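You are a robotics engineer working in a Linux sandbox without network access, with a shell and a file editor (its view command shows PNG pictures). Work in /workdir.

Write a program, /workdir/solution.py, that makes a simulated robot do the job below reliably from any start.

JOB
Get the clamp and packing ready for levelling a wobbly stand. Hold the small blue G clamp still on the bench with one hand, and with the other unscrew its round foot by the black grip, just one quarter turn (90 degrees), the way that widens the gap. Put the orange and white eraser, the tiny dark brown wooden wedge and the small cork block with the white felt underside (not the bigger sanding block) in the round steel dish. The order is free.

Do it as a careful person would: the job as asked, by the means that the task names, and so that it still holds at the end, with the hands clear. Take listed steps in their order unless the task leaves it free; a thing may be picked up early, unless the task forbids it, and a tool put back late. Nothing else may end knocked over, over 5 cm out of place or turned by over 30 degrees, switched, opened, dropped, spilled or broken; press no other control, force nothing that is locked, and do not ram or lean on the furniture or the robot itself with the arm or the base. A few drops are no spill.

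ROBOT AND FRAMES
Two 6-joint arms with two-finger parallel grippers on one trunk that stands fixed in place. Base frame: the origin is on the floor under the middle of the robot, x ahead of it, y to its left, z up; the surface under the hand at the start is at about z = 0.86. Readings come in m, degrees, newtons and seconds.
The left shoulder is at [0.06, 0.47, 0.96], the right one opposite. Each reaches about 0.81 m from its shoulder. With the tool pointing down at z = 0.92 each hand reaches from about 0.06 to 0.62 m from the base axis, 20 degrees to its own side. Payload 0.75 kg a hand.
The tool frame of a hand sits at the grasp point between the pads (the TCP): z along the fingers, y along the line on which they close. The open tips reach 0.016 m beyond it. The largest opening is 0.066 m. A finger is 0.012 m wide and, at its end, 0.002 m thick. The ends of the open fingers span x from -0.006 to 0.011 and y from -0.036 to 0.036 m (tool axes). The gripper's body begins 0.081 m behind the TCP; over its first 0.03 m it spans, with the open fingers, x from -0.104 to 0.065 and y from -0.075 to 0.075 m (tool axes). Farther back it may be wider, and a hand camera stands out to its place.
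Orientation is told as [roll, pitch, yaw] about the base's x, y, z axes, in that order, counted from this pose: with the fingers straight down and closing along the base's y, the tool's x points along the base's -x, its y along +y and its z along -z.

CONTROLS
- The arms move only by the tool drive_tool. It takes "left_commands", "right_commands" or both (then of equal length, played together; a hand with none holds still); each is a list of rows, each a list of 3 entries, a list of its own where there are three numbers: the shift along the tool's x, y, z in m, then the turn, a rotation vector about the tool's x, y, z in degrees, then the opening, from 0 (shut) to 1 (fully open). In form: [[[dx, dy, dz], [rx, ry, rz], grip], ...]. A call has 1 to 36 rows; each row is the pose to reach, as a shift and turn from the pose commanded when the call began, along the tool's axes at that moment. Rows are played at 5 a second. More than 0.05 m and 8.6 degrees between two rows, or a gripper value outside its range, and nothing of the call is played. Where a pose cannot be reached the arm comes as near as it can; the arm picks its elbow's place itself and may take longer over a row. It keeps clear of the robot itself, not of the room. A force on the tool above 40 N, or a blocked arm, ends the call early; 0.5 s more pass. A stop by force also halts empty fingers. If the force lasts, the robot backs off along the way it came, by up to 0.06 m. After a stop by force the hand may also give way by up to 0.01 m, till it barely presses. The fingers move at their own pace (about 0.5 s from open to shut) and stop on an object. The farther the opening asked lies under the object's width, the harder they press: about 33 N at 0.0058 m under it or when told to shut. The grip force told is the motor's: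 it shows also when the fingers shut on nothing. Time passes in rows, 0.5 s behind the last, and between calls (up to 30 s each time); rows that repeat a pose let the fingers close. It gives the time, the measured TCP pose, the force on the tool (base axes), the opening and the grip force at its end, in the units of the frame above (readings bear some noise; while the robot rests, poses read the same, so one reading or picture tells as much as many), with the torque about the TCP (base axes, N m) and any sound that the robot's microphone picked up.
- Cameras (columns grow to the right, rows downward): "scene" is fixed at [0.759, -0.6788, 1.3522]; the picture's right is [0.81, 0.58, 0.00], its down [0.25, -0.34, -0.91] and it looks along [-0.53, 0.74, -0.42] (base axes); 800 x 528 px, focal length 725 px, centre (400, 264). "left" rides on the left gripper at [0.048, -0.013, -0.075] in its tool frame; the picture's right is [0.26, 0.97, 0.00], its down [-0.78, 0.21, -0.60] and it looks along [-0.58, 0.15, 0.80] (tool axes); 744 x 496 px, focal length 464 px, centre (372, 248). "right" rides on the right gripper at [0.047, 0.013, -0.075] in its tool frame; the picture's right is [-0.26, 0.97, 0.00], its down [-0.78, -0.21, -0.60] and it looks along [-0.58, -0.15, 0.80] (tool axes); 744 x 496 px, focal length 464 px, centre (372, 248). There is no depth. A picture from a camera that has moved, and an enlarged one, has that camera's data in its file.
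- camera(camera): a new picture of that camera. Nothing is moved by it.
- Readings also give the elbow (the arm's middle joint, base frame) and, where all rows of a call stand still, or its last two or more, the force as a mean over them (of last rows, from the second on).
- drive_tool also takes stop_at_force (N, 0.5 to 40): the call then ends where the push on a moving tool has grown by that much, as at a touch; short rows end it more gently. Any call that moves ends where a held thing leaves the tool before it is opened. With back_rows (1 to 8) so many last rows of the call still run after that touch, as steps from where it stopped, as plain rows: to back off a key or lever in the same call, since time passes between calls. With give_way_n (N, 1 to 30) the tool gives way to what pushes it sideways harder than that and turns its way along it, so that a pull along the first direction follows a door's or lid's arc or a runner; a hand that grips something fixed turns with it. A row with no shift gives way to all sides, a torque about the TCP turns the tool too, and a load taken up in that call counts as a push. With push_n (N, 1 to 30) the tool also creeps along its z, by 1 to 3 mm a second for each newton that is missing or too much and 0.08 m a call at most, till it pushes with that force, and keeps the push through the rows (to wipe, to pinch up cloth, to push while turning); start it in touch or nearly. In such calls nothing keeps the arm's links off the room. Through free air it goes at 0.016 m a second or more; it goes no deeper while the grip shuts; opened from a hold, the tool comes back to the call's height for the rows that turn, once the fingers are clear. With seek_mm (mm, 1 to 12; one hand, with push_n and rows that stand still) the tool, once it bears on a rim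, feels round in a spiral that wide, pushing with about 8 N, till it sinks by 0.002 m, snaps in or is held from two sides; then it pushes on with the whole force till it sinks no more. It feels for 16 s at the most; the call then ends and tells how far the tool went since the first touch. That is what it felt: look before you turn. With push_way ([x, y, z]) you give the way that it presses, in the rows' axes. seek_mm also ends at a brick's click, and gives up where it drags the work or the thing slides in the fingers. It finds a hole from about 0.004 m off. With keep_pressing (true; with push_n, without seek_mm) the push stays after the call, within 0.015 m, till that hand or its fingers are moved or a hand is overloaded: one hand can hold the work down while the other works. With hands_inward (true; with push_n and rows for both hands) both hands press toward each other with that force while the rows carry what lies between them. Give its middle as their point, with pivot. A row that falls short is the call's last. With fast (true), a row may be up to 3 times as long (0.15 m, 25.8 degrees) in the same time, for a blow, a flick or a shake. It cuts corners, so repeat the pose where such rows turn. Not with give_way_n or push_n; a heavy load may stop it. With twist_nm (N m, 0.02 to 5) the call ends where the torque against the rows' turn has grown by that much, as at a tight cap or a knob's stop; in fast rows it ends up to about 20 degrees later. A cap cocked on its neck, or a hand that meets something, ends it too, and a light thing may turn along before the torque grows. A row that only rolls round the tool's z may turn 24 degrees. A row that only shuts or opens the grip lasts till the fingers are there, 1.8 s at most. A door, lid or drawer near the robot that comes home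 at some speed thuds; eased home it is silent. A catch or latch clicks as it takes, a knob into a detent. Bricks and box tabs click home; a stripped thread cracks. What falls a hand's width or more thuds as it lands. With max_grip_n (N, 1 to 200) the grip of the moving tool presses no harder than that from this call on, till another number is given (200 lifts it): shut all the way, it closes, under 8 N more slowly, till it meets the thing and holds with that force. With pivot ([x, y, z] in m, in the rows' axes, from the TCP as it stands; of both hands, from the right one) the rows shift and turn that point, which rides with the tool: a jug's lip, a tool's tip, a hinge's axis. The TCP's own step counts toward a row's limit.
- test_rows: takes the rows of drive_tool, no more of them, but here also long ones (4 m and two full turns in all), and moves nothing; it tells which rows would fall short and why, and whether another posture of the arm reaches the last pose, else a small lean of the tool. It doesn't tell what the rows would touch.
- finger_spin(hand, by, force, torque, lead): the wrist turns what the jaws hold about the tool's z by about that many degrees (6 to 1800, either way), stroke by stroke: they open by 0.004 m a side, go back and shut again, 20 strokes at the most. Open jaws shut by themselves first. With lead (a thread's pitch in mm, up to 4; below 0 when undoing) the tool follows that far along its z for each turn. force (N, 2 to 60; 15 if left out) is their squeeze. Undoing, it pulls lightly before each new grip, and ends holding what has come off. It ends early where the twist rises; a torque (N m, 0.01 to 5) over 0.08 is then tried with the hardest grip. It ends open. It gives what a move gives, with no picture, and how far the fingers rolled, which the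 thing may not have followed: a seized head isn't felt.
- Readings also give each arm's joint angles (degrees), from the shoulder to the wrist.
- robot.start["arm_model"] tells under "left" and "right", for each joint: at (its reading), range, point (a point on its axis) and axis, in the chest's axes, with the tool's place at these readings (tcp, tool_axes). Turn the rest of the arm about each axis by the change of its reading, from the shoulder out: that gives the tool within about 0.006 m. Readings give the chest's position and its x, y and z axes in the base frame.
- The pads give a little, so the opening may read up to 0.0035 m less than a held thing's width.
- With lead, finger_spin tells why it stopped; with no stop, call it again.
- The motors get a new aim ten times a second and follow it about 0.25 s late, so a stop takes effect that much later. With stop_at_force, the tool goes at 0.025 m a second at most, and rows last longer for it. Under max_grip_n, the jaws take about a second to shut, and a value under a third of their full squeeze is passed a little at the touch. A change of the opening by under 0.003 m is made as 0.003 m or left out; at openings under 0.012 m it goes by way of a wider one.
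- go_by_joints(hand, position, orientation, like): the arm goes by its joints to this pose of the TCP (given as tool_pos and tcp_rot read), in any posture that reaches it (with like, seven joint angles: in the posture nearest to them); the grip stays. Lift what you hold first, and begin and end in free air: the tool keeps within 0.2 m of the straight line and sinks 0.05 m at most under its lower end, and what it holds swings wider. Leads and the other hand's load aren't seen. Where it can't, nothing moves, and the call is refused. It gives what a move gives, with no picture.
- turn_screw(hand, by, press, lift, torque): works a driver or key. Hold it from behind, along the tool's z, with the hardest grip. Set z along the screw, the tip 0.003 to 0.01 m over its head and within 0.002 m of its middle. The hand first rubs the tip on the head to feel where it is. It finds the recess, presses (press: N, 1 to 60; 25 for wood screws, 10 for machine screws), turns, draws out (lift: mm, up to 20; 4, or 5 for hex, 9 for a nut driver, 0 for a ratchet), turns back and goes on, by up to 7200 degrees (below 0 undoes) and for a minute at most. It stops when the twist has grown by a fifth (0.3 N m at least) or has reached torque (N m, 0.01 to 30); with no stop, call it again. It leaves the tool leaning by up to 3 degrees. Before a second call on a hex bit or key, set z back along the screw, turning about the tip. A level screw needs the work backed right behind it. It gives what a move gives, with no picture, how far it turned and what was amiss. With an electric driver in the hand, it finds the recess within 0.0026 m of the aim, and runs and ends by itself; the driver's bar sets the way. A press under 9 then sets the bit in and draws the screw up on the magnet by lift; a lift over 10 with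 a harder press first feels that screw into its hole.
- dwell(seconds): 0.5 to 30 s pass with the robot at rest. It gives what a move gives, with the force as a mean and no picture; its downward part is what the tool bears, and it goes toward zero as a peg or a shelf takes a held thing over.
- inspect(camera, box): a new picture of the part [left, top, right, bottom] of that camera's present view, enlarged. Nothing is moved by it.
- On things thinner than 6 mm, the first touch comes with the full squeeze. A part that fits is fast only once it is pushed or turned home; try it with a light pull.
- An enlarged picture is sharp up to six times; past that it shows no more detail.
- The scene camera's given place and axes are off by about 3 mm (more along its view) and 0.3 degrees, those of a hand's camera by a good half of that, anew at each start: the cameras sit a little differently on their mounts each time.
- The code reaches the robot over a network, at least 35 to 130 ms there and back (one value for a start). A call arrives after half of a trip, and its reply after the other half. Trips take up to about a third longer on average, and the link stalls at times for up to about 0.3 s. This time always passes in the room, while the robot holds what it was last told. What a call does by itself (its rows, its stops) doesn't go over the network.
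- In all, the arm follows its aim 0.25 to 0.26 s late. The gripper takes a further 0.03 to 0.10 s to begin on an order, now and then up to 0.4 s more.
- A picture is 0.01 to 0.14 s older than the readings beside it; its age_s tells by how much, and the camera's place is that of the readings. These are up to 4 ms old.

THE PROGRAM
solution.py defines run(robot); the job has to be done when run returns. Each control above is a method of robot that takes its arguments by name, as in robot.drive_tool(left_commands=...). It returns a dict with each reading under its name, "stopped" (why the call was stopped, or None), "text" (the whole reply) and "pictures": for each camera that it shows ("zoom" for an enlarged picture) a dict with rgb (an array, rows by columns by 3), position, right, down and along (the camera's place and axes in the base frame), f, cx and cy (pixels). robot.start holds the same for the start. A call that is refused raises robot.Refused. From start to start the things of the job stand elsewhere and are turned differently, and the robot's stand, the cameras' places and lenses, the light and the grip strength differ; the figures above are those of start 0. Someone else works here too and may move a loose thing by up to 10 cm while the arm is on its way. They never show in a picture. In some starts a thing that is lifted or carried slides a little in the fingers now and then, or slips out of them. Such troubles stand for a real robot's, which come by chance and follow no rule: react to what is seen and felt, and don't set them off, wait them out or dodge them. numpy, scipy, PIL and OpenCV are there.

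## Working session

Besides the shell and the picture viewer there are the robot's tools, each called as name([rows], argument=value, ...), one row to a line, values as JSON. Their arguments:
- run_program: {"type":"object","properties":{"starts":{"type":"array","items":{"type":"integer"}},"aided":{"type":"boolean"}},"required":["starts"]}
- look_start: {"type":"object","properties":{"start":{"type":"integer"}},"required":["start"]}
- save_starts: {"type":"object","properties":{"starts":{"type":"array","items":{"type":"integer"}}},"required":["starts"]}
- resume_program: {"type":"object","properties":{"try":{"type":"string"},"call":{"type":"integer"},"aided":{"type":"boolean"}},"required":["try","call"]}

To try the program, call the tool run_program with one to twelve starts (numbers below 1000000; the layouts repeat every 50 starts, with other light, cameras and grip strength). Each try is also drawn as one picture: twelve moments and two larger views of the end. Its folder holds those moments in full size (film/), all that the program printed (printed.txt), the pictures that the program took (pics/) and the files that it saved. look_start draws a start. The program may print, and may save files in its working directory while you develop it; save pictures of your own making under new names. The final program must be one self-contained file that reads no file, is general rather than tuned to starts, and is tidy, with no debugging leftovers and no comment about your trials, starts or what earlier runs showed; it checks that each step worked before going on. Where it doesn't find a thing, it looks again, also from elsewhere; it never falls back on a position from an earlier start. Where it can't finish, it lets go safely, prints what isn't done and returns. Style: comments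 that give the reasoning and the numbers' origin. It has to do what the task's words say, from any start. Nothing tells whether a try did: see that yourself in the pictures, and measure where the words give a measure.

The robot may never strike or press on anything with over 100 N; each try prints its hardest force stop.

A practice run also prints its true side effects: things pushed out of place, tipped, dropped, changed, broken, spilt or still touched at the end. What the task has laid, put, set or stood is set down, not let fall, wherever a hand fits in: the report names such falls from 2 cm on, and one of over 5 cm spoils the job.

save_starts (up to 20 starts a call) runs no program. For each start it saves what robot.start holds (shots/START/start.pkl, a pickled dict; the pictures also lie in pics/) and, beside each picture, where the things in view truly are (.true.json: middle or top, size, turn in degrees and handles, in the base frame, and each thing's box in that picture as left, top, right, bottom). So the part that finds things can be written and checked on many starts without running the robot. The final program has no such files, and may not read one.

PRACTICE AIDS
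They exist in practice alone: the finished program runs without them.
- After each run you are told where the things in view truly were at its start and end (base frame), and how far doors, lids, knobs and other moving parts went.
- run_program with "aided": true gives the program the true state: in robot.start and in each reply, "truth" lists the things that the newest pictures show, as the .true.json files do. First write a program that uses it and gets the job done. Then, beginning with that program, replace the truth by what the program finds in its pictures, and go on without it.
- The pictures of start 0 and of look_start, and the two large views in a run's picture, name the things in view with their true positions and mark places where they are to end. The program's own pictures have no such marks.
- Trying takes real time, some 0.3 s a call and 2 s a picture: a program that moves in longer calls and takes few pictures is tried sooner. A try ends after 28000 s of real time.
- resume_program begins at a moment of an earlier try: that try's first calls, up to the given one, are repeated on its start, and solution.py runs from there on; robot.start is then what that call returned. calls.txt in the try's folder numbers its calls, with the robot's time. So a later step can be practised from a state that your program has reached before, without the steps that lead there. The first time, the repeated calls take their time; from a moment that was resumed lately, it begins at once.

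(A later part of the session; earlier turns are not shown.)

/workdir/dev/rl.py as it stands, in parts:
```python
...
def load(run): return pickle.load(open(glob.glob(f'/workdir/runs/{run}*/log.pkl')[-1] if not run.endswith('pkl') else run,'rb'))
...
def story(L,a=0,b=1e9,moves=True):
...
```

run_program(starts=[16,25,26,30,31,32,33,34,66,75], aided=true)

```text
start 16: the program ran to its end; ended at 298 s after 183 calls; force stops 0; side effects: none; picture: runs/023_start16/film.png
truly, at the start (base frame, m): small G clamp middle [0.415, 0.012, 0.872], turned -90.0 degrees; small G clamp screw middle [0.39, -0.084, 0.872], turned to 0.0 degrees (shut -4320.0, open 2880.0); eraser middle [0.597, 0.246, 0.866], turned -70.0 degrees; steel parts dish middle [0.542, 0.001, 0.881], turned -3.0 degrees; mahogany wedge middle [0.461, 0.135, 0.87], turned 35.0 degrees; felt-faced cork rubbing block middle [0.297, -0.23, 0.876], turned 169.0 degrees; small G clamp pad middle [0.39, 0.011, 0.872], slid to 0.0 (shut -0.036, open 0.024); maple headstock veneer middle [0.595, -0.22, 0.861], turned -93.0 degrees; middle bench drawer middle [0.453, -0.2, 0.731], slid to 0.0 (shut 0.0, open 0.34)
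truly, at the end (base frame, m): small G clamp middle [0.417, 0.012, 0.872], turned -90.0 degrees; small G clamp screw middle [0.392, -0.084, 0.872], turned to 92.8 degrees (shut -4320.0, open 2880.0); eraser middle [0.581, 0.006, 0.88], turned -82.0 degrees; steel parts dish middle [0.542, 0.001, 0.881], turned -3.0 degrees; mahogany wedge middle [0.54, -0.036, 0.884], turned -6.0 degrees; felt-faced cork rubbing block middle [0.529, 0.019, 0.89], turned 80.0 degrees; slotted rosewood fingerboard middle [0.31, 0.55, 0.863], turned -90.0 degrees; mahogany block middle [0.6, 0.51, 0.872], turned -116.0 degrees; caliper slider middle [0.584, -0.589, 0.867], slid to -0.0 (shut 0.0, open 0.11); cavity cover template middle [0.544, -0.65, 0.862], turned -90.0 degrees; maple headstock veneer middle [0.595, -0.22, 0.861], turned -93.0 degrees; vernier caliper middle [0.562, -0.642, 0.866], turned -106.0 degrees; black pickup bobbin middle [0.67, 0.38, 0.867], turned -74.0 degrees
truly, parts that move: small G clamp screw turns from -4320 (shut) to 2880 (open) degrees: 0 at the start, -0.7 to 92.8 on the way, 92.8 at the end; small G clamp pad slides from -36 (shut) to 24 (open) mm: 0 at the start, 0 to 0.8 on the way, 0.8 at the end; middle bench drawer slides from 0 (shut) to 340 (open) mm: 0 at the start, 0 to 0 on the way, 0 at the end; caliper slider slides from 0 (shut) to 110 (open) mm: -0 at the start, -0 to -0 on the way, -0 at the end; left bench drawer slides from 0 (shut) to 340 (open) mm: 0 at the start, 0 to 0 on the way, 0 at the end; counter reset key slides from 0 (shut) to 2 (open) mm: -0 at the start, -0 to -0 on the way, -0 at the end; winder speed dial turns from 0 (shut) to 180 (open) degrees: 0 at the start, 0 to 0 on the way, 0 at the end; glue pot dial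 turns from 0 (shut) to 180 (open) degrees: 0 at the start, 0 to 0 on the way, 0 at the end
24 the eraser is out of sight
calls 183 sim 298 real 514

start 25: the program ran to its end; ended at 341 s after 208 calls; force stops 0; side effects: none; picture: runs/023_start25/film.png
truly, at the start (base frame, m): small G clamp middle [0.415, 0.012, 0.872], turned -90.0 degrees; small G clamp screw middle [0.39, -0.084, 0.872], turned to 0.0 degrees (shut -4320.0, open 2880.0); eraser middle [0.607, 0.169, 0.866], turned 50.0 degrees; steel parts dish middle [0.55, -0.01, 0.881], turned -90.0 degrees; mahogany wedge middle [0.418, 0.387, 0.87], turned 131.0 degrees; felt-faced cork rubbing block middle [0.477, -0.242, 0.876], turned -152.0 degrees; small G clamp pad middle [0.39, 0.011, 0.872], slid to 0.0 (shut -0.036, open 0.024); maple headstock veneer middle [0.595, -0.22, 0.861], turned -93.0 degrees; middle bench drawer middle [0.453, -0.2, 0.731], slid to 0.0 (shut 0.0, open 0.34)
truly, at the end (base frame, m): small G clamp middle [0.416, 0.012, 0.872], turned -91.0 degrees; small G clamp screw middle [0.389, -0.084, 0.872], turned to 91.6 degrees (shut -4320.0, open 2880.0); eraser middle [0.546, -0.041, 0.88], turned -8.0 degrees; steel parts dish middle [0.55, -0.01, 0.881], turned -90.0 degrees; mahogany wedge middle [0.587, 0.002, 0.884], turned 94.0 degrees; felt-faced cork rubbing block middle [0.539, 0.008, 0.89], turned -95.0 degrees; slotted rosewood fingerboard middle [0.31, 0.55, 0.863], turned -90.0 degrees; caliper slider middle [0.584, -0.589, 0.867], slid to -0.0 (shut 0.0, open 0.11); cavity cover template middle [0.544, -0.65, 0.862], turned -90.0 degrees; maple headstock veneer middle [0.595, -0.22, 0.861], turned -93.0 degrees;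 vernier caliper middle [0.562, -0.642, 0.866], turned -106.0 degrees; black pickup bobbin middle [0.67, 0.38, 0.867], turned -74.0 degrees
truly, parts that move: small G clamp screw turns from -4320 (shut) to 2880 (open) degrees: 0 at the start, -0.3 to 91.6 on the way, 91.6 at the end; small G clamp pad slides from -36 (shut) to 24 (open) mm: 0 at the start, 0 to 0.8 on the way, 0.8 at the end; middle bench drawer slides from 0 (shut) to 340 (open) mm: 0 at the start, 0 to 0 on the way, 0 at the end; left bench drawer slides from 0 (shut) to 340 (open) mm: 0 at the start, 0 to 0 on the way, 0 at the end; caliper slider slides from 0 (shut) to 110 (open) mm: -0 at the start, -0 to -0 on the way, -0 at the end; winder speed dial turns from 0 (shut) to 180 (open) degrees: 0 at the start, 0 to 0 on the way, 0 at the end; counter reset key slides from 0 (shut) to 2 (open) mm: -0 at the start, -0 to -0 on the way, -0 at the end; glue pot dial turns from 0 (shut) to 180 (open) degrees: 0 at the start, 0 to 0 on the way, 0 at the end
calls 208 sim 341 real 569

start 26: the program ran to its end; ended at 287 s after 187 calls; force stops 2, the hardest at 40 N; side effects: none; picture: runs/023_start26/film.png
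truly, at the start (base frame, m): small G clamp middle [0.415, -0.038, 0.872], turned -90.0 degrees; small G clamp screw middle [0.39, -0.134, 0.872], turned to 0.0 degrees (shut -4320.0, open 2880.0); eraser middle [0.639, 0.098, 0.866], turned -17.0 degrees; steel parts dish middle [0.55, -0.06, 0.881], turned -90.0 degrees; mahogany wedge middle [0.405, 0.324, 0.87], turned -38.0 degrees; felt-faced cork rubbing block middle [0.315, -0.311, 0.876], turned 21.0 degrees; small G clamp pad middle [0.39, -0.039, 0.872], slid to 0.0 (shut -0.036, open 0.024); maple headstock veneer middle [0.595, -0.27, 0.861], turned -93.0 degrees
truly, at the end (base frame, m): small G clamp middle [0.416, -0.04, 0.872], turned -91.0 degrees; small G clamp screw middle [0.389, -0.136, 0.872], turned to 91.4 degrees (shut -4320.0, open 2880.0); eraser middle [0.58, -0.035, 0.88], turned -49.0 degrees; steel parts dish middle [0.55, -0.06, 0.881], turned -90.0 degrees; mahogany wedge middle [0.542, -0.032, 0.884], turned -47.0 degrees; felt-faced cork rubbing block middle [0.549, -0.086, 0.89], turned 0.0 degrees; slotted rosewood fingerboard middle [0.31, 0.5, 0.863], turned -90.0 degrees; mahogany block middle [0.6, 0.46, 0.872], turned -116.0 degrees; maple headstock veneer middle [0.595, -0.27, 0.861], turned -93.0 degrees; small G clamp pad middle [0.391, -0.041, 0.872], slid to 0.0008 (shut -0.036, open 0.024); caliper slider middle [0.584, -0.639, 0.867], slid to -0.0 (shut 0.0, open 0.11); black pickup bobbin middle [0.67, 0.33, 0.867], turned -74.0 degrees; cavity cover template middle [0.544, -0.7, 0.862], turned -90.0 degrees
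truly, parts that move: small G clamp screw turns from -4320 (shut) to 2880 (open) degrees: 0 at the start, -0.1 to 91.4 on the way, 91.4 at the end; small G clamp pad slides from -36 (shut) to 24 (open) mm: 0 at the start, 0 to 0.8 on the way, 0.8 at the end; left bench drawer slides from 0 (shut) to 340 (open) mm: 0 at the start, 0 to 0 on the way, 0 at the end; counter reset key slides from 0 (shut) to 2 (open) mm: -0 at the start, -0 to -0 on the way, -0 at the end; winder speed dial turns from 0 (shut) to 180 (open) degrees: 0 at the start, 0 to 0 on the way, 0 at the end; middle bench drawer slides from 0 (shut) to 340 (open) mm: 0 at the start, 0 to 0 on the way, 0 at the end; caliper slider slides from 0 (shut) to 110 (open) mm: -0 at the start, -0 to -0 on the way, -0 at the end
calls 187 sim 287 real 532

start 30: the program ran to its end; ended at 304 s after 182 calls; force stops 0; side effects: none; picture: runs/023_start30/film.png
truly, at the start (base frame, m): small G clamp middle [0.365, 0.012, 0.872], turned -90.0 degrees; small G clamp screw middle [0.34, -0.084, 0.872], turned to 0.0 degrees (shut -4320.0, open 2880.0); eraser middle [0.527, 0.22, 0.866], turned 156.0 degrees; steel parts dish middle [0.5, -0.01, 0.881], turned -90.0 degrees; mahogany wedge middle [0.472, 0.309, 0.87], turned 27.0 degrees; felt-faced cork rubbing block middle [0.272, -0.091, 0.876], turned -36.0 degrees; small G clamp pad middle [0.34, 0.011, 0.872], slid to 0.0 (shut -0.036, open 0.024); maple headstock veneer middle [0.545, -0.22, 0.861], turned -93.0 degrees
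truly, at the end (base frame, m): small G clamp middle [0.367, 0.014, 0.872], turned -90.0 degrees; small G clamp screw middle [0.342, -0.082, 0.872], turned to 90.7 degrees (shut -4320.0, open 2880.0); eraser middle [0.483, -0.041, 0.88], turned 152.0 degrees; steel parts dish middle [0.5, -0.01, 0.881], turned -90.0 degrees; mahogany wedge middle [0.537, -0.008, 0.884], turned -85.0 degrees; felt-faced cork rubbing block middle [0.492, 0.009, 0.89], turned 65.0 degrees; slotted rosewood fingerboard middle [0.26, 0.55, 0.863], turned -90.0 degrees; mahogany block middle [0.55, 0.51, 0.872], turned -116.0 degrees; maple headstock veneer middle [0.545, -0.22, 0.861], turned -93.0 degrees; caliper slider middle [0.534, -0.589, 0.867], slid to -0.0 (shut 0.0, open 0.11); black pickup bobbin middle [0.62, 0.38, 0.867], turned -74.0 degrees; cavity cover template middle [0.495, -0.65, 0.862], turned -90.0 degrees; black humbucker pickup middle [0.67, -0.38, 0.869], turned -69.0 degrees; sanding block middle [0.65, 0.25, 0.875], turned -63.0 degrees; small G clamp pad middle [0.342, 0.013, 0.872], slid to 0.0008 (shut -0.036, open 0.024)
truly, parts that move: small G clamp screw turns from -4320 (shut) to 2880 (open) degrees: 0 at the start, 0 to 90.7 on the way, 90.7 at the end; small G clamp pad slides from -36 (shut) to 24 (open) mm: 0 at the start, 0 to 0.8 on the way, 0.8 at the end; left bench drawer slides from 0 (shut) to 340 (open) mm: 0 at the start, 0 to 0 on the way, 0 at the end; winder speed dial turns from 0 (shut) to 180 (open) degrees: 0 at the start, 0 to 0 on the way, 0 at the end; winder platter turns from 0 (shut) to 360 (open) degrees: 0 at the start, 0 to 0 on the way, 0 at the end; polarity switch turns from -28 (shut) to 28 (open) degrees: -28 at the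 start, -28 to -28 on the way, -28 at the end; caliper slider slides from 0 (shut) to 110 (open) mm: -0 at the start, -0 to -0 on the way, -0 at the end; middle bench drawer slides from 0 (shut) to 340 (open) mm: 0 at the start, 0 to 0 on the way, 0 at the end
71 the cork block is out of sight
calls 182 sim 304 real 547

start 31: the program ran to its end; ended at 416 s after 229 calls; force stops 0; side effects: none; picture: runs/023_start31/film.png
truly, at the start (base frame, m): small G clamp middle [0.415, 0.012, 0.872], turned -90.0 degrees; small G clamp screw middle [0.39, -0.084, 0.872], turned to 0.0 degrees (shut -4320.0, open 2880.0); eraser middle [0.583, 0.147, 0.866], turned 28.0 degrees; steel parts dish middle [0.56, -0.018, 0.881], turned -89.0 degrees; mahogany wedge middle [0.339, 0.186, 0.87], turned -82.0 degrees; felt-faced cork rubbing block middle [0.438, -0.101, 0.876], turned -82.0 degrees; small G clamp pad middle [0.39, 0.011, 0.872], slid to 0.0 (shut -0.036, open 0.024); middle bench drawer middle [0.453, -0.2, 0.731], slid to 0.0 (shut 0.0, open 0.34); maple headstock veneer middle [0.595, -0.22, 0.861], turned -93.0 degrees
truly, at the end (base frame, m): small G clamp middle [0.337, -0.015, 0.872], turned -80.0 degrees; small G clamp screw middle [0.329, -0.114, 0.872], turned to 0.0 degrees (shut -4320.0, open 2880.0); eraser middle [0.555, -0.056, 0.88], turned -3.0 degrees; steel parts dish middle [0.56, -0.018, 0.881], turned -89.0 degrees; mahogany wedge middle [0.597, -0.006, 0.884], turned -64.0 degrees; felt-faced cork rubbing block middle [0.541, -0.013, 0.89], turned -178.0 degrees; slotted rosewood fingerboard middle [0.31, 0.55, 0.863], turned -90.0 degrees; mahogany block middle [0.6, 0.51, 0.872], turned -116.0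 degrees; caliper slider middle [0.584, -0.589, 0.867], slid to -0.0 (shut 0.0, open 0.11); maple headstock veneer middle [0.595, -0.22, 0.861], turned -93.0 degrees; cavity cover template middle [0.544, -0.65, 0.862], turned -90.0 degrees; small G clamp pad middle [0.312, -0.02, 0.872], slid to 0.0 (shut -0.036, open 0.024); vernier caliper middle [0.562, -0.642, 0.866], turned -106.0 degrees; black pickup bobbin middle [0.67, 0.38, 0.867], turned -74.0 degrees; maple block middle [0.595, 0.65, 0.872], turned -73.0 degrees
truly, parts that move: small G clamp screw turns from -4320 (shut) to 2880 (open) degrees: 0 at the start, 0 to 0 on the way, 0 at the end; small G clamp pad slides from -36 (shut) to 24 (open) mm: 0 at the start, 0 to 0 on the way, 0 at the end; middle bench drawer slides from 0 (shut) to 340 (open) mm: 0 at the start, 0 to 0 on the way, 0 at the end; left bench drawer slides from 0 (shut) to 340 (open) mm: 0 at the start, 0 to 0 on the way, 0 at the end; winder speed dial turns from 0 (shut) to 180 (open) degrees: 0 at the start, 0 to 0 on the way, 0 at the end; counter reset key slides from 0 (shut) to 2 (open) mm: -0 at the start, -0 to -0 on the way, -0 at the end; glue pot dial turns from 0 (shut) to 180 (open) degrees: 0 at the start, 0 to 0 on the way, 0 at the end; caliper slider slides from 0 (shut) to 110 (open) mm: -0 at the start, -0 to -0 on the way, -0 at the end
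69 the cork block has moved
79 the cork block has moved
91 the cork block has moved
108 the clamp is out of sight
130 the clamp is out of sight
149 the clamp is out of sight
184 the clamp has moved
201 the clamp is out of sight
222 the clamp is out of sight
229 Not done: the quarter turn
calls 229 sim 416 real 641

start 32: the program ran to its end; ended at 303 s after 183 calls; force stops 0; side effects: none; picture: runs/023_start32/film.png
truly, at the start (base frame, m): small G clamp middle [0.365, 0.012, 0.872], turned -90.0 degrees; small G clamp screw middle [0.34, -0.084, 0.872], turned to 0.0 degrees (shut -4320.0, open 2880.0); eraser middle [0.639, 0.109, 0.866], turned 127.0 degrees; steel parts dish middle [0.5, -0.01, 0.881], turned -90.0 degrees; mahogany wedge middle [0.42, 0.107, 0.87], turned 118.0 degrees; felt-faced cork rubbing block middle [0.37, -0.27, 0.876], turned 125.0 degrees; small G clamp pad middle [0.34, 0.011, 0.872], slid to 0.0 (shut -0.036, open 0.024); maple headstock veneer middle [0.545, -0.22, 0.861], turned -93.0 degrees; sponge middle [0.64, 0.01, 0.876]
truly, at the end (base frame, m): small G clamp middle [0.366, 0.01, 0.872], turned -92.0 degrees; small G clamp screw middle [0.338, -0.086, 0.872], turned to 89.8 degrees (shut -4320.0, open 2880.0); eraser middle [0.486, -0.038, 0.88], turned 151.0 degrees; steel parts dish middle [0.5, -0.01, 0.881], turned -90.0 degrees; mahogany wedge middle [0.536, 0.0, 0.884], turned 110.0 degrees; felt-faced cork rubbing block middle [0.489, 0.009, 0.89], turned -115.0 degrees; slotted rosewood fingerboard middle [0.26, 0.55, 0.863], turned -90.0 degrees; mahogany block middle [0.55, 0.51, 0.872], turned -116.0 degrees; caliper slider middle [0.534, -0.589, 0.867], slid to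 -0.0 (shut 0.0, open 0.11); maple headstock veneer middle [0.545, -0.22, 0.861], turned -93.0 degrees; cavity cover template middle [0.495, -0.65, 0.862], turned -90.0 degrees; black pickup bobbin middle [0.62, 0.38, 0.867], turned -74.0 degrees; vernier caliper middle [0.512, -0.642, 0.866], turned -106.0 degrees; maple block middle [0.545, 0.65, 0.872], turned -73.0 degrees; cream pickup bobbin middle [0.67, 0.375, 0.867], turned -111.0 degrees; black humbucker pickup middle [0.67, -0.38, 0.869], turned -69.0 degrees
truly, parts that move: small G clamp screw turns from -4320 (shut) to 2880 (open) degrees: 0 at the start, -0.6 to 89.8 on the way, 89.8 at the end; small G clamp pad slides from -36 (shut) to 24 (open) mm: 0 at the start, 0 to 0.7 on the way, 0.7 at the end; caliper slider slides from 0 (shut) to 110 (open) mm: -0 at the start, -0 to -0 on the way, -0 at the end; drill table clamp turns from 0 (shut) to 95 (open) degrees: 95 at the start, 95 to 95 on the way, 95 at the end; drill chuck turns from 0 (shut) to 360 (open) degrees: 0 at the start, 0 to 0 on the way, 0 at the end; drill press switch turns from -28 (shut) to 28 (open) degrees: -28 at the start, -28 to -28 on the way, -28 at the end; left bench drawer slides from 0 (shut) to 340 (open) mm: 0 at the start, 0 to 0 on the way, 0 at the end; counter reset key slides from 0 (shut) to 2 (open) mm: -0 at the start, -0 to -0 on the way, -0 at the end
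51 the wedge is out of sight
calls 183 sim 303 real 563

start 33: the program ran to its end; ended at 300 s after 194 calls; force stops 0; side effects: none; picture: runs/023_start33/film.png
truly, at the start (base frame, m): small G clamp middle [0.365, -0.038, 0.872], turned -90.0 degrees; small G clamp screw middle [0.34, -0.134, 0.872], turned to 0.0 degrees (shut -4320.0, open 2880.0); eraser middle [0.538, 0.187, 0.866], turned 162.0 degrees; steel parts dish middle [0.495, 0.014, 0.881], turned 89.0 degrees; mahogany wedge middle [0.426, 0.254, 0.87], turned 148.0 degrees; felt-faced cork rubbing block middle [0.4, -0.158, 0.876], turned 84.0 degrees; small G clamp pad middle [0.34, -0.039, 0.872], slid to 0.0 (shut -0.036, open 0.024); maple headstock veneer middle [0.545, -0.27, 0.861], turned -93.0 degrees; sponge middle [0.64, -0.04, 0.876]; sanding block middle [0.65, 0.2, 0.875], turned -63.0 degrees
truly, at the end (base frame, m): small G clamp middle [0.363, -0.038, 0.872], turned -92.0 degrees; small G clamp screw middle [0.335, -0.134, 0.872], turned to 90.8 degrees (shut -4320.0, open 2880.0); eraser middle [0.486, -0.022, 0.88], turned 173.0 degrees; steel parts dish middle [0.495, 0.014, 0.881], turned 89.0 degrees; mahogany wedge middle [0.533, 0.016, 0.884], turned 111.0 degrees; felt-faced cork rubbing block middle [0.479, 0.022, 0.89], turned 9.0 degrees; slotted rosewood fingerboard middle [0.26, 0.5, 0.863], turned -90.0 degrees; mahogany block middle [0.55, 0.46, 0.872], turned -116.0 degrees; maple headstock veneer middle [0.545, -0.27, 0.861], turned -93.0 degrees; maple block middle [0.545, 0.6, 0.872], turned -73.0 degrees; black pickup bobbin middle [0.62, 0.33, 0.867], turned -74.0 degrees; caliper slider middle [0.534, -0.639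, 0.867], slid to -0.0 (shut 0.0, open 0.11); cavity cover template middle [0.494, -0.7, 0.862], turned -90.0 degrees; small G clamp pad middle [0.338, -0.039, 0.872], slid to 0.0008 (shut -0.036, open 0.024); black humbucker pickup middle [0.67, -0.43, 0.869], turned -69.0 degrees; cream pickup bobbin middle [0.67, 0.325, 0.867], turned -111.0 degrees
truly, parts that move: small G clamp screw turns from -4320 (shut) to 2880 (open) degrees: 0 at the start, 0 to 90.8 on the way, 90.8 at the end; small G clamp pad slides from -36 (shut) to 24 (open) mm: 0 at the start, 0 to 0.8 on the way, 0.8 at the end; winder speed dial turns from 0 (shut) to 180 (open) degrees: 0 at the start, 0 to 0 on the way, 0 at the end; counter reset key slides from 0 (shut) to 2 (open) mm: -0 at the start, -0 to -0 on the way, -0 at the end; caliper slider slides from 0 (shut) to 110 (open) mm: -0 at the start, -0 to -0 on the way, -0 at the end
20 the eraser is out of sight
calls 194 sim 300 real 545

start 34: the program ran to its end; ended at 302 s after 170 calls; force stops 0; side effects: none; picture: runs/023_start34/film.png
truly, at the start (base frame, m): small G clamp middle [0.365, -0.038, 0.872], turned -90.0 degrees; small G clamp screw middle [0.34, -0.134, 0.872], turned to 0.0 degrees (shut -4320.0, open 2880.0); eraser middle [0.559, 0.125, 0.866], turned -85.0 degrees; steel parts dish middle [0.501, -0.076, 0.881], turned 83.0 degrees; mahogany wedge middle [0.441, 0.2, 0.87], turned -159.0 degrees; felt-faced cork rubbing block middle [0.243, -0.215, 0.876], turned -52.0 degrees; small G clamp pad middle [0.34, -0.039, 0.872], slid to 0.0 (shut -0.036, open 0.024); maple headstock veneer middle [0.545, -0.27, 0.861], turned -93.0 degrees; sponge middle [0.64, -0.04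, 0.876]
truly, at the end (base frame, m): small G clamp middle [0.367, -0.037, 0.872], turned -90.0 degrees; small G clamp screw middle [0.343, -0.133, 0.872], turned to 90.4 degrees (shut -4320.0, open 2880.0); eraser middle [0.536, -0.073, 0.88], turned -91.0 degrees; steel parts dish middle [0.501, -0.076, 0.881], turned 83.0 degrees; mahogany wedge middle [0.49, -0.112, 0.884], turned -32.0 degrees; felt-faced cork rubbing block middle [0.492, -0.058, 0.89], turned 84.0 degrees; slotted rosewood fingerboard middle [0.26, 0.5, 0.863], turned -90.0 degrees; mahogany block middle [0.55, 0.46, 0.872], turned -116.0 degrees; maple headstock veneer middle [0.545, -0.27, 0.861], turned -93.0 degrees; maple block middle [0.545, 0.6, 0.872], turned -73.0 degrees; black pickup bobbin middle [0.62, 0.33, 0.867], turned -74.0 degrees; small G clamp pad middle [0.342, -0.038, 0.872], slid to 0.0008 (shut -0.036, open 0.024); cavity cover template middle [0.494, -0.7, 0.862], turned -90.0 degrees; vernier caliper middle [0.512, -0.692, 0.866], turned -106.0 degrees; black humbucker pickup middle [0.67, -0.43, 0.869], turned -69.0 degrees; cream pickup bobbin middle [0.67, 0.325, 0.867], turned -111.0 degrees
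truly, parts that move: small G clamp screw turns from -4320 (shut) to 2880 (open) degrees: 0 at the start, 0 to 90.4 on the way, 90.4 at the end; small G clamp pad slides from -36 (shut) to 24 (open) mm: 0 at the start, 0 to 0.8 on the way, 0.8 at the end; middle bench drawer slides from 0 (shut) to 340 (open) mm: 0 at the start, 0 to 0 on the way, 0 at the end; caliper slider slides from 0 (shut) to 110 (open) mm: -0 at the start, -0 to -0 on the way, -0 at the end; ceiling spotlight switch turns from -28 (shut) to 28 (open) degrees: 28 at the start, 28 to 28 on the way, 28 at the end
44 the wedge is out of sight
calls 170 sim 302 real 517

start 66: the program ran to its end; ended at 305 s after 180 calls; force stops 0; side effects: none; picture: runs/023_start66/film.png
truly, at the start (base frame, m): small G clamp middle [0.415, 0.012, 0.872], turned -90.0 degrees; small G clamp screw middle [0.39, -0.084, 0.872], turned to 0.0 degrees (shut -4320.0, open 2880.0); eraser middle [0.597, 0.246, 0.866], turned -70.0 degrees; steel parts dish middle [0.542, 0.001, 0.881], turned -3.0 degrees; mahogany wedge middle [0.461, 0.135, 0.87], turned 35.0 degrees; felt-faced cork rubbing block middle [0.297, -0.23, 0.876], turned 169.0 degrees; small G clamp pad middle [0.39, 0.011, 0.872], slid to 0.0 (shut -0.036, open 0.024); maple headstock veneer middle [0.595, -0.22, 0.861], turned -93.0 degrees; middle bench drawer middle [0.453, -0.2, 0.731], slid to 0.0 (shut 0.0, open 0.34)
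truly, at the end (base frame, m): small G clamp middle [0.417, 0.011, 0.872], turned -90.0 degrees; small G clamp screw middle [0.391, -0.085, 0.872], turned to 89.5 degrees (shut -4320.0, open 2880.0); eraser middle [0.539, -0.039, 0.88], turned -5.0 degrees; steel parts dish middle [0.542, 0.001, 0.881], turned -3.0 degrees; mahogany wedge middle [0.576, 0.002, 0.884], turned -83.0 degrees; felt-faced cork rubbing block middle [0.526, 0.012, 0.89], turned -178.0 degrees; slotted rosewood fingerboard middle [0.31, 0.55, 0.863], turned -90.0 degrees; maple headstock veneer middle [0.595, -0.22, 0.861], turned -93.0 degrees; cavity cover template middle [0.544, -0.65, 0.862], turned -90.0 degrees; vernier caliper middle [0.562, -0.642, 0.866], turned -106.0 degrees; black pickup bobbin middle [0.67, 0.38, 0.867], turned -74.0 degrees
truly, parts that move: small G clamp screw turns from -4320 (shut) to 2880 (open) degrees: 0 at the start, -0.3 to 89.5 on the way, 89.5 at the end; small G clamp pad slides from -36 (shut) to 24 (open) mm: 0 at the start, 0 to 0.7 on the way, 0.7 at the end; middle bench drawer slides from 0 (shut) to 340 (open) mm: 0 at the start, 0 to 0 on the way, 0 at the end; winder speed dial turns from 0 (shut) to 180 (open) degrees: 0 at the start, 0 to 0 on the way, 0 at the end; caliper slider slides from 0 (shut) to 110 (open) mm: -0 at the start, -0 to -0 on the way, -0 at the end; glue pot dial turns from 0 (shut) to 180 (open) degrees: 0 at the start, 0 to 0 on the way, 0 at the end
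calls 180 sim 305 real 525

start 75: the program ran to its end; ended at 312 s after 187 calls; force stops 0; side effects: none; picture: runs/023_start75/film.png
truly, at the start (base frame, m): small G clamp middle [0.415, 0.012, 0.872], turned -90.0 degrees; small G clamp screw middle [0.39, -0.084, 0.872], turned to 0.0 degrees (shut -4320.0, open 2880.0); eraser middle [0.607, 0.169, 0.866], turned 50.0 degrees; steel parts dish middle [0.55, -0.01, 0.881], turned -90.0 degrees; mahogany wedge middle [0.418, 0.387, 0.87], turned 131.0 degrees; felt-faced cork rubbing block middle [0.477, -0.242, 0.876], turned -152.0 degrees; small G clamp pad middle [0.39, 0.011, 0.872], slid to 0.0 (shut -0.036, open 0.024); maple headstock veneer middle [0.595, -0.22, 0.861], turned -93.0 degrees; middle bench drawer middle [0.453, -0.2, 0.731], slid to 0.0 (shut 0.0, open 0.34)
truly, at the end (base frame, m): small G clamp middle [0.416, 0.013, 0.872], turned -91.0 degrees; small G clamp screw middle [0.39, -0.083, 0.872], turned to 90.6 degrees (shut -4320.0, open 2880.0); eraser middle [0.544, -0.042, 0.88], turned -10.0 degrees; steel parts dish middle [0.55, -0.01, 0.881], turned -90.0 degrees; mahogany wedge middle [0.584, 0.0, 0.884], turned 91.0 degrees; felt-faced cork rubbing block middle [0.54, 0.008, 0.89], turned -95.0 degrees; slotted rosewood fingerboard middle [0.31, 0.55, 0.863], turned -90.0 degrees; mahogany block middle [0.6, 0.51, 0.872], turned -116.0 degrees; caliper slider middle [0.584, -0.589, 0.867], slid to -0.0 (shut 0.0, open 0.11); maple headstock veneer middle [0.595, -0.22, 0.861], turned -93.0 degrees; cavity cover template middle [0.545, -0.65, 0.862], turned -90.0 degrees; vernier caliper middle [0.562, -0.642, 0.866], turned -106.0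 degrees; black pickup bobbin middle [0.67, 0.38, 0.867], turned -74.0 degrees; maple block middle [0.595, 0.65, 0.872], turned -73.0 degrees
truly, parts that move: small G clamp screw turns from -4320 (shut) to 2880 (open) degrees: 0 at the start, -0.1 to 90.6 on the way, 90.6 at the end; small G clamp pad slides from -36 (shut) to 24 (open) mm: 0 at the start, 0 to 0.8 on the way, 0.8 at the end; middle bench drawer slides from 0 (shut) to 340 (open) mm: 0 at the start, 0 to 0 on the way, 0 at the end; left bench drawer slides from 0 (shut) to 340 (open) mm: 0 at the start, 0 to 0 on the way, 0 at the end; caliper slider slides from 0 (shut) to 110 (open) mm: -0 at the start, -0 to -0 on the way, -0 at the end; winder speed dial turns from 0 (shut) to 180 (open) degrees: 0 at the start, 0 to 0 on the way, 0 at the end; glue pot dial turns from 0 (shut) to 180 (open) degrees: 0 at the start, 0 to 0 on the way, 0 at the end
49 the wedge has moved
calls 187 sim 312 real 522
```

```bash
cd /workdir/dev; cat tt.py; python -c "
from tt import *
L=load('023_start31')
story(L,95,229)
" | cut -c1-220 | head -150
```

```text
from rl import *
# truth track of a thing
def track(L,key):
    last=None
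    for e in L:
        ts=e[4] if e[0]=='pic' else e[2].get('truth') if e[0]=='start' else None
        for t in ts or []:
            if key in t['name'] and 'pad' not in t['name'] and 'screw' not in t['name']:
                m=np.array(t['centre'])
                if last is None or norm(m-last)>0.0015: print(' truth',e[1],t['name'],(m*1000).round(),t.get('yaw'),t.get('tilt'));last=m
if __name__=='__main__':
    L=load(sys.argv[1])
    for k in sys.argv[2:]: track(L,k)
95 r park/swing 17 to [ 290. -400. 1080.] err [-0.3  0.3 -1.4] 0.2
96 l hover/swing 16 to [ 369.   60. 1007.] err [ 0.2 -1.1 -1.5] 0.2
98 l approach/swing 10 to [376.  62. 953.] err [ 0.3 -0.8  0.3] 0.2
100 l grip 31.6 -> 31.8 F 0.1 [11.8, -17.4, 0.8]
101 l approach/straight 4 to [398.  63. 913.] err [0.9 1.1 0.4] 0.5
103 l approach/straight 4 to [412.  63. 886.] err [ 0.6 -0.5 -0.1] 0.2
104 l grip 0.0 -> 15.7 F 22.7 [-4.7, 6.0, 3.8]
105 l <lambda>/unscrew 1 to [413.  63. 884.] err [ 0.2 -0.1  1.9] 0.1
106 r unscrew/swing 13 to [ 408. -145.  990.] err [-0.4 -1.7 -1.7] 0.2
107 r unscrew/straight 4 to [ 408. -145.  950.] err [-2.   0.4 -3. ] 0.3
108 the clamp is out of sight
109 r rise/straight 1 to [ 405. -145.  960.] err [2.  0.7 2.5] 0.5
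110 l grip 24.7 -> 24.8 F 0.0 [3.9, -7.2, 1.2]
111 l withdraw/straight 7 to [377.  62. 952.] err [ 1.1  0.9 -1.2] 0.1
112 r park/swing 14 to [ 290. -400. 1080.] err [0.1 0.8 1.3] 0.4
113 l hover/swing 4 to [448.  11. 996.] err [0.2 1.  1.4] 0.6
114 in dish cork block {'merit': 0.0, 'due': 0.0, 'at': None}
114 in dish wedge {'merit': 1.11, 'due': 1.0, 'at': [599.0, 1.0, 874.0]}
114 in dish eraser {'merit': 0.41, 'due': 1.0, 'at': [537.0, -49.0, 874.0]}
115 l hover/swing 4 to [ 357.   31. 1007.] err [-1.3 -2.4  1. ] 0.9
117 l approach/swing 6 to [361.  65. 953.] err [-0.  -0.7 -3.2] 0.4
119 l grip 31.6 -> 31.8 F 0.1 [10.4, -16.1, 0.7]
120 l approach/straight 4 to [383.  66. 913.] err [ 0.9 -1.7  2.5] 0.7
122 l approach/settle 1 to [383.  66. 913.] err [ 0.4 -0.8 -1.1] 0.2
123 l approach/straight 4 to [398.  66. 886.] err [1.4 0.2 1.4] 0.1
124 l approach/settle 1 to [398.  66. 886.] err [-0.2  1.1 -1.9] 0.5
125 l approach/settle 1 to [398.  66. 886.] err [-0.1  0.8  0.1] 0.5
126 l grip 0.0 -> 15.7 F 23.2 [-5.7, 7.9, 1.5]
127 l <lambda>/unscrew 1 to [398.  66. 884.] err [ 0.1 -0.   1.9] 0.1
128 r unscrew/swing 13 to [ 408. -142.  990.] err [-2.3 -1.7 -2.7] 0.7
129 r unscrew/straight 4 to [ 408. -142.  950.] err [-1.  -0.3 -1.2] 0.5
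130 the clamp is out of sight
131 r rise/straight 1 to [ 406. -143.  960.] err [-0.5  1.6  0.2] 0.5
132 l grip 24.7 -> 24.8 F 0.2 [2.6, -5.2, 1.4]
133 l withdraw/straight 7 to [361.  66. 952.] err [ 0.3  1.1 -0.5] 0.3
134 r park/swing 14 to [ 290. -400. 1080.] err [-0.7 -0.3  0.9] 0.2
135 l hover/swing 16 to [ 509.   86. 1006.] err [ 2.2 -0.1  1.1] 0.4
136 in dish cork block {'merit': 0.0, 'due': 0.0, 'at': None}
136 in dish wedge {'merit': 1.09, 'due': 1.0, 'at': [598.0, -2.0, 874.0]}
136 in dish eraser {'merit': 0.52, 'due': 1.0, 'at': [557.0, -52.0, 874.0]}
137 l hover/swing 5 to [ 394.   69. 1012.] err [ 0.3  0.7 -1. ] 0.4
139 l approach/swing 15 to [359.  63. 953.] err [-1.5  0.3 -0.8] 0.4
141 l grip 31.6 -> 31.8 F 0.0 [9.6, -16.5, 0.9]
142 l approach/straight 4 to [380.  63. 913.] err [-0.7 -0.1 -0.8] 0.2
144 l approach/straight 4 to [395.  63. 886.] err [-0.4 -0.3 -0.5] 0.4
145 l grip 0.0 -> 15.7 F 23.1 [-5.6, 7.4, 3.3]
146 l <lambda>/unscrew 1 to [395.  63. 883.] err [ 0.8 -0.2  1.9] 0.4
147 r unscrew/swing 13 to [ 405. -144.  990.] err [ 0.  -0.  -0.5] 0.2
148 r unscrew/straight 4 to [ 405. -144.  950.] err [-0.6  0.2  0.6] 0.3
149 the clamp is out of sight
150 l grip 24.7 -> 24.8 F 0.0 [1.8, -5.9, 1.3]
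151 l withdraw/straight 7 to [358.  62. 951.] err [-0.2  3.1 -0.2] 0.4
152 r park/swing 14 to [ 290. -400. 1080.] err [0.9 0.3 0. ] 0.2
153 l hover/swing 10 to [ 473.   52. 1006.] err [ 1.7 -2.1  3.5] 0.8
154 in dish cork block {'merit': 0.0, 'due': 0.0, 'at': None}
154 in dish wedge {'merit': 1.11, 'due': 1.0, 'at': [600.0, -1.0, 873.0]}
154 in dish eraser {'merit': 0.58, 'due': 1.0, 'at': [558.0, -51.0, 874.0]}
155 l park/swing 18 to [ 290.  400. 1080.] err [-0.6 -0.1 -1.6] 0.8
156 r hover/swing 12 to [ 388. -159. 1023.] err [-0.3  1.3 -1.1] 0.4
157 place cork block {'cost': 0.69, 'lying': [543.0, -4.0, 874.0], 'dish': [561.0, -13.0, 860.0]}
158 r pack/swing 8 to [494. -21. 970.] err [-0.7 -0.9  3.4] 0.1
159 in dish cork block {'merit': 0.0, 'due': 0.0, 'at': None}
159 in dish wedge {'merit': 1.11, 'due': 1.0, 'at': [600.0, -0.0, 873.0]}
159 in dish eraser {'merit': 0.59, 'due': 1.0, 'at': [558.0, -50.0, 874.0]}
160 scene dish {'merit': 0.93, 'visible': 0.91, 'at': [563.0, -20.0, 860.0]}
161 r approach/swing 17 to [ 456. -127.  961.] err [ 1.9 -0.  -0.3] 0.6
163 r grip 61.0 -> 60.9 F 0.1 [4.3, 3.4, -3.3]
164 r approach/straight 5 to [ 455. -116.  917.] err [ 0.7  0.3 -0.1] 0.5
166 r approach/settle 1 to [ 455. -116.  917.] err [-0.9  0.7 -0.3] 0.2
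167 r approach/straight 4 to [ 454. -109.  888.] err [-0.9  1.  -0.2] 0.1
168 r grip 0.0 -> 44.4 F 23.3 [6.3, 6.6, 9.3]
169 r pick/straight 6 to [ 453. -108.  947.] err [-3.3 -0.1 -2.5] 0.5
170 in hand cork block {'merit': 0.95, 'visible': 0.74, 'change': 3.9, 'angle': 4.86}
171 r pack/swing 17 to [541. -10. 955.] err [0.9 1.2 2.7] 0.7
172 scene dish {'merit': 0.85, 'visible': 0.84, 'at': [563.0, -21.0, 860.0]}
173 in hand cork block {'merit': 0.88, 'visible': 0.74, 'change': 0.5, 'angle': 0.62}
173 place cork block {'cost': 0.38, 'lying': [543.0, -4.0, 874.0], 'dish': [561.0, -13.0, 860.0]}
174 r pack/swing 2 to [533. -16. 953.] err [-0.6 -0.2  0.1] 0.3
175 r pack/straight 7 to [540.  -9. 905.] err [-0.7 -2.4  0.3] 0.7
175 down cork block {'at': [543.0, -4.0, 882.0]}
176 r grip 52.0 -> 52.2 F 0.0 [-7.6, -8.6, 4.8]
177 r pack/straight 5 to [533. -16. 953.] err [ 0.4 -0.3  0.5] 0.2
178 r hover/swing 6 to [ 475.  -68. 1015.] err [-0.1 -0.8 -0.4] 0.3
179 in dish cork block {'merit': 0.71, 'due': 1.0, 'at': [542.0, -9.0, 874.0]}
179 in dish wedge {'merit': 0.96, 'due': 1.0, 'at': [598.0, -3.0, 873.0]}
179 in dish eraser {'merit': 0.44, 'due': 1.0, 'at': [555.0, -52.0, 874.0]}
180 r park/swing 17 to [ 290. -400. 1080.] err [ 2.3 -0.9  0.6] 0.2
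181 l hover/swing 16 to [ 367.   59. 1007.] err [-0.7  1.1 -1. ] 0.3
183 l approach/swing 10 to [363.  64. 953.] err [-0.7  0.5 -0.4] 0.3
184 the clamp has moved
185 l hover/swing 10 to [ 473.   53. 1006.] err [0.9 1.  1. ] 0.4
186 in dish cork block {'merit': 0.9, 'due': 1.0, 'at': [543.0, -9.0, 873.0]}
186 in dish wedge {'merit': 1.01, 'due': 1.0, 'at': [598.0, -1.0, 874.0]}
186 in dish eraser {'merit': 0.61, 'due': 1.0, 'at': [558.0, -53.0, 874.0]}
187 l hover/swing 7 to [ 321.   31. 1012.] err [ 1.1 -2.6 -2.4] 0.3
189 l approach/swing 13 to [289.  24. 953.] err [ 0.4 -0.8 -1.4] 0.4
191 l grip 31.6 -> 31.8 F 0.1 [3.7, -11.5, -3.8]
192 l approach/straight 4 to [311.  28. 913.] err [-0.5  1.1 -1.4] 0.5
194 l approach/settle 1 to [311.  28. 913.] err [ 1.  -2.9  2.4] 0.6
195 l approach/settle 1 to [311.  28. 913.] err [-0.2  0.2 -0.4] 0.3
196 l approach/straight 4 to [325.  31. 886.] err [0.4 0.2 0.5] 0.4
197 l grip 0.0 -> 15.7 F 22.9 [-2.2, 5.5, 4.1]
198 l <lambda>/unscrew 1 to [326.  32. 884.] err [ 0.2 -0.2  2. ] 0.1
199 r unscrew/swing 12 to [ 359. -174.  990.] err [-0.6  0.2 -1.7] 0.6
200 r unscrew/straight 4 to [ 359. -174.  950.] err [-1.6  1.7  1.5] 0.6
201 the clamp is out of sight
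202 l grip 24.7 -> 24.8 F 0.1 [2.2, -4.7, 1.0]
203 l withdraw/straight 7 to [290.  25. 952.] err [-0.6 -0.5  1.8] 0.4
204 r park/swing 13 to [ 290. -400. 1080.] err [-0.3  0.5  0.6] 0.4
205 l hover/swing 7 to [446.   7. 996.] err [ 1.8 -1.7  5.2] 0.7
206 in dish cork block {'merit': 0.87, 'due': 1.0, 'at': [544.0, -8.0, 873.0]}
206 in dish wedge {'merit': 0.93, 'due': 1.0, 'at': [600.0, 1.0, 874.0]}
206 in dish eraser {'merit': 0.5, 'due': 1.0, 'at': [537.0, -50.0, 874.0]}
207 l hover/swing 7 to [ 291.    5. 1012.] err [-0.6  0.4 -0.8] 0.5
209 l approach/swing 9 to [290.  30. 953.] err [ 0.9  0.1 -3.7] 0.3
211 l grip 31.6 -> 31.8 F 0.1 [5.3, -11.2, -2.0]
212 l approach/straight 4 to [312.  34. 913.] err [1.  2.1 2.4] 0.3
214 l approach/settle 1 to [312.  34. 913.] err [ 0.3 -1.1  1.9] 0.5
215 l approach/straight 5 to [326.  36. 886.] err [ 0.3 -0.4  2.3] 0.2
216 l approach/settle 1 to [326.  36. 886.] err [ 1.2 -0.3  1.4] 0.4
217 l approach/settle 1 to [326.  36. 886.] err [-0.1 -0.4 -0.8] 0.2
218 l grip 0.0 -> 15.7 F 23.0 [3.2, -10.4, 7.8]
219 l <lambda>/unscrew 1 to [326.  36. 883.] err [ 0.1 -0.1  2. ] 0.1
220 r unscrew/swing 12 to [ 357. -169.  990.] err [ 0.2 -2.3 -2.4] 0.6
221 r unscrew/straight 4 to [ 357. -169.  950.] err [-0.  -0.6 -0.1] 0.3
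222 the clamp is out of sight
223 r rise/straight 1 to [ 356. -170.  960.] err [0.4 0.5 0.9] 0.2
224 l grip 24.7 -> 24.8 F 0.1 [2.1, -4.4, 0.5]
225 l withdraw/straight 7 to [290.  29. 951.] err [-0.1 -1.2  0.1] 0.4
226 r park/swing 12 to [ 290. -400. 1080.] err [-0.4 -0.6 -1.6] 0.2
227 l hover/swing 19 to [ 506.   81. 1006.] err [0.3 0.5 0.9] 0.4
228 in dish cork block {'merit': 0.87, 'due': 1.0, 'at': [542.0, -11.0, 873.0]}
228 in dish wedge {'merit': 0.94, 'due': 1.0, 'at': [598.0, -2.0, 874.0]}
228 in dish eraser {'merit': 0.32, 'due': 1.0, 'at': [547.0, -54.0, 874.0]}
229 l park/swing 18 to [ 290.  400. 1080.] err [0.  1.2 1.5] 0.5
229 Not done: the quarter turn
```

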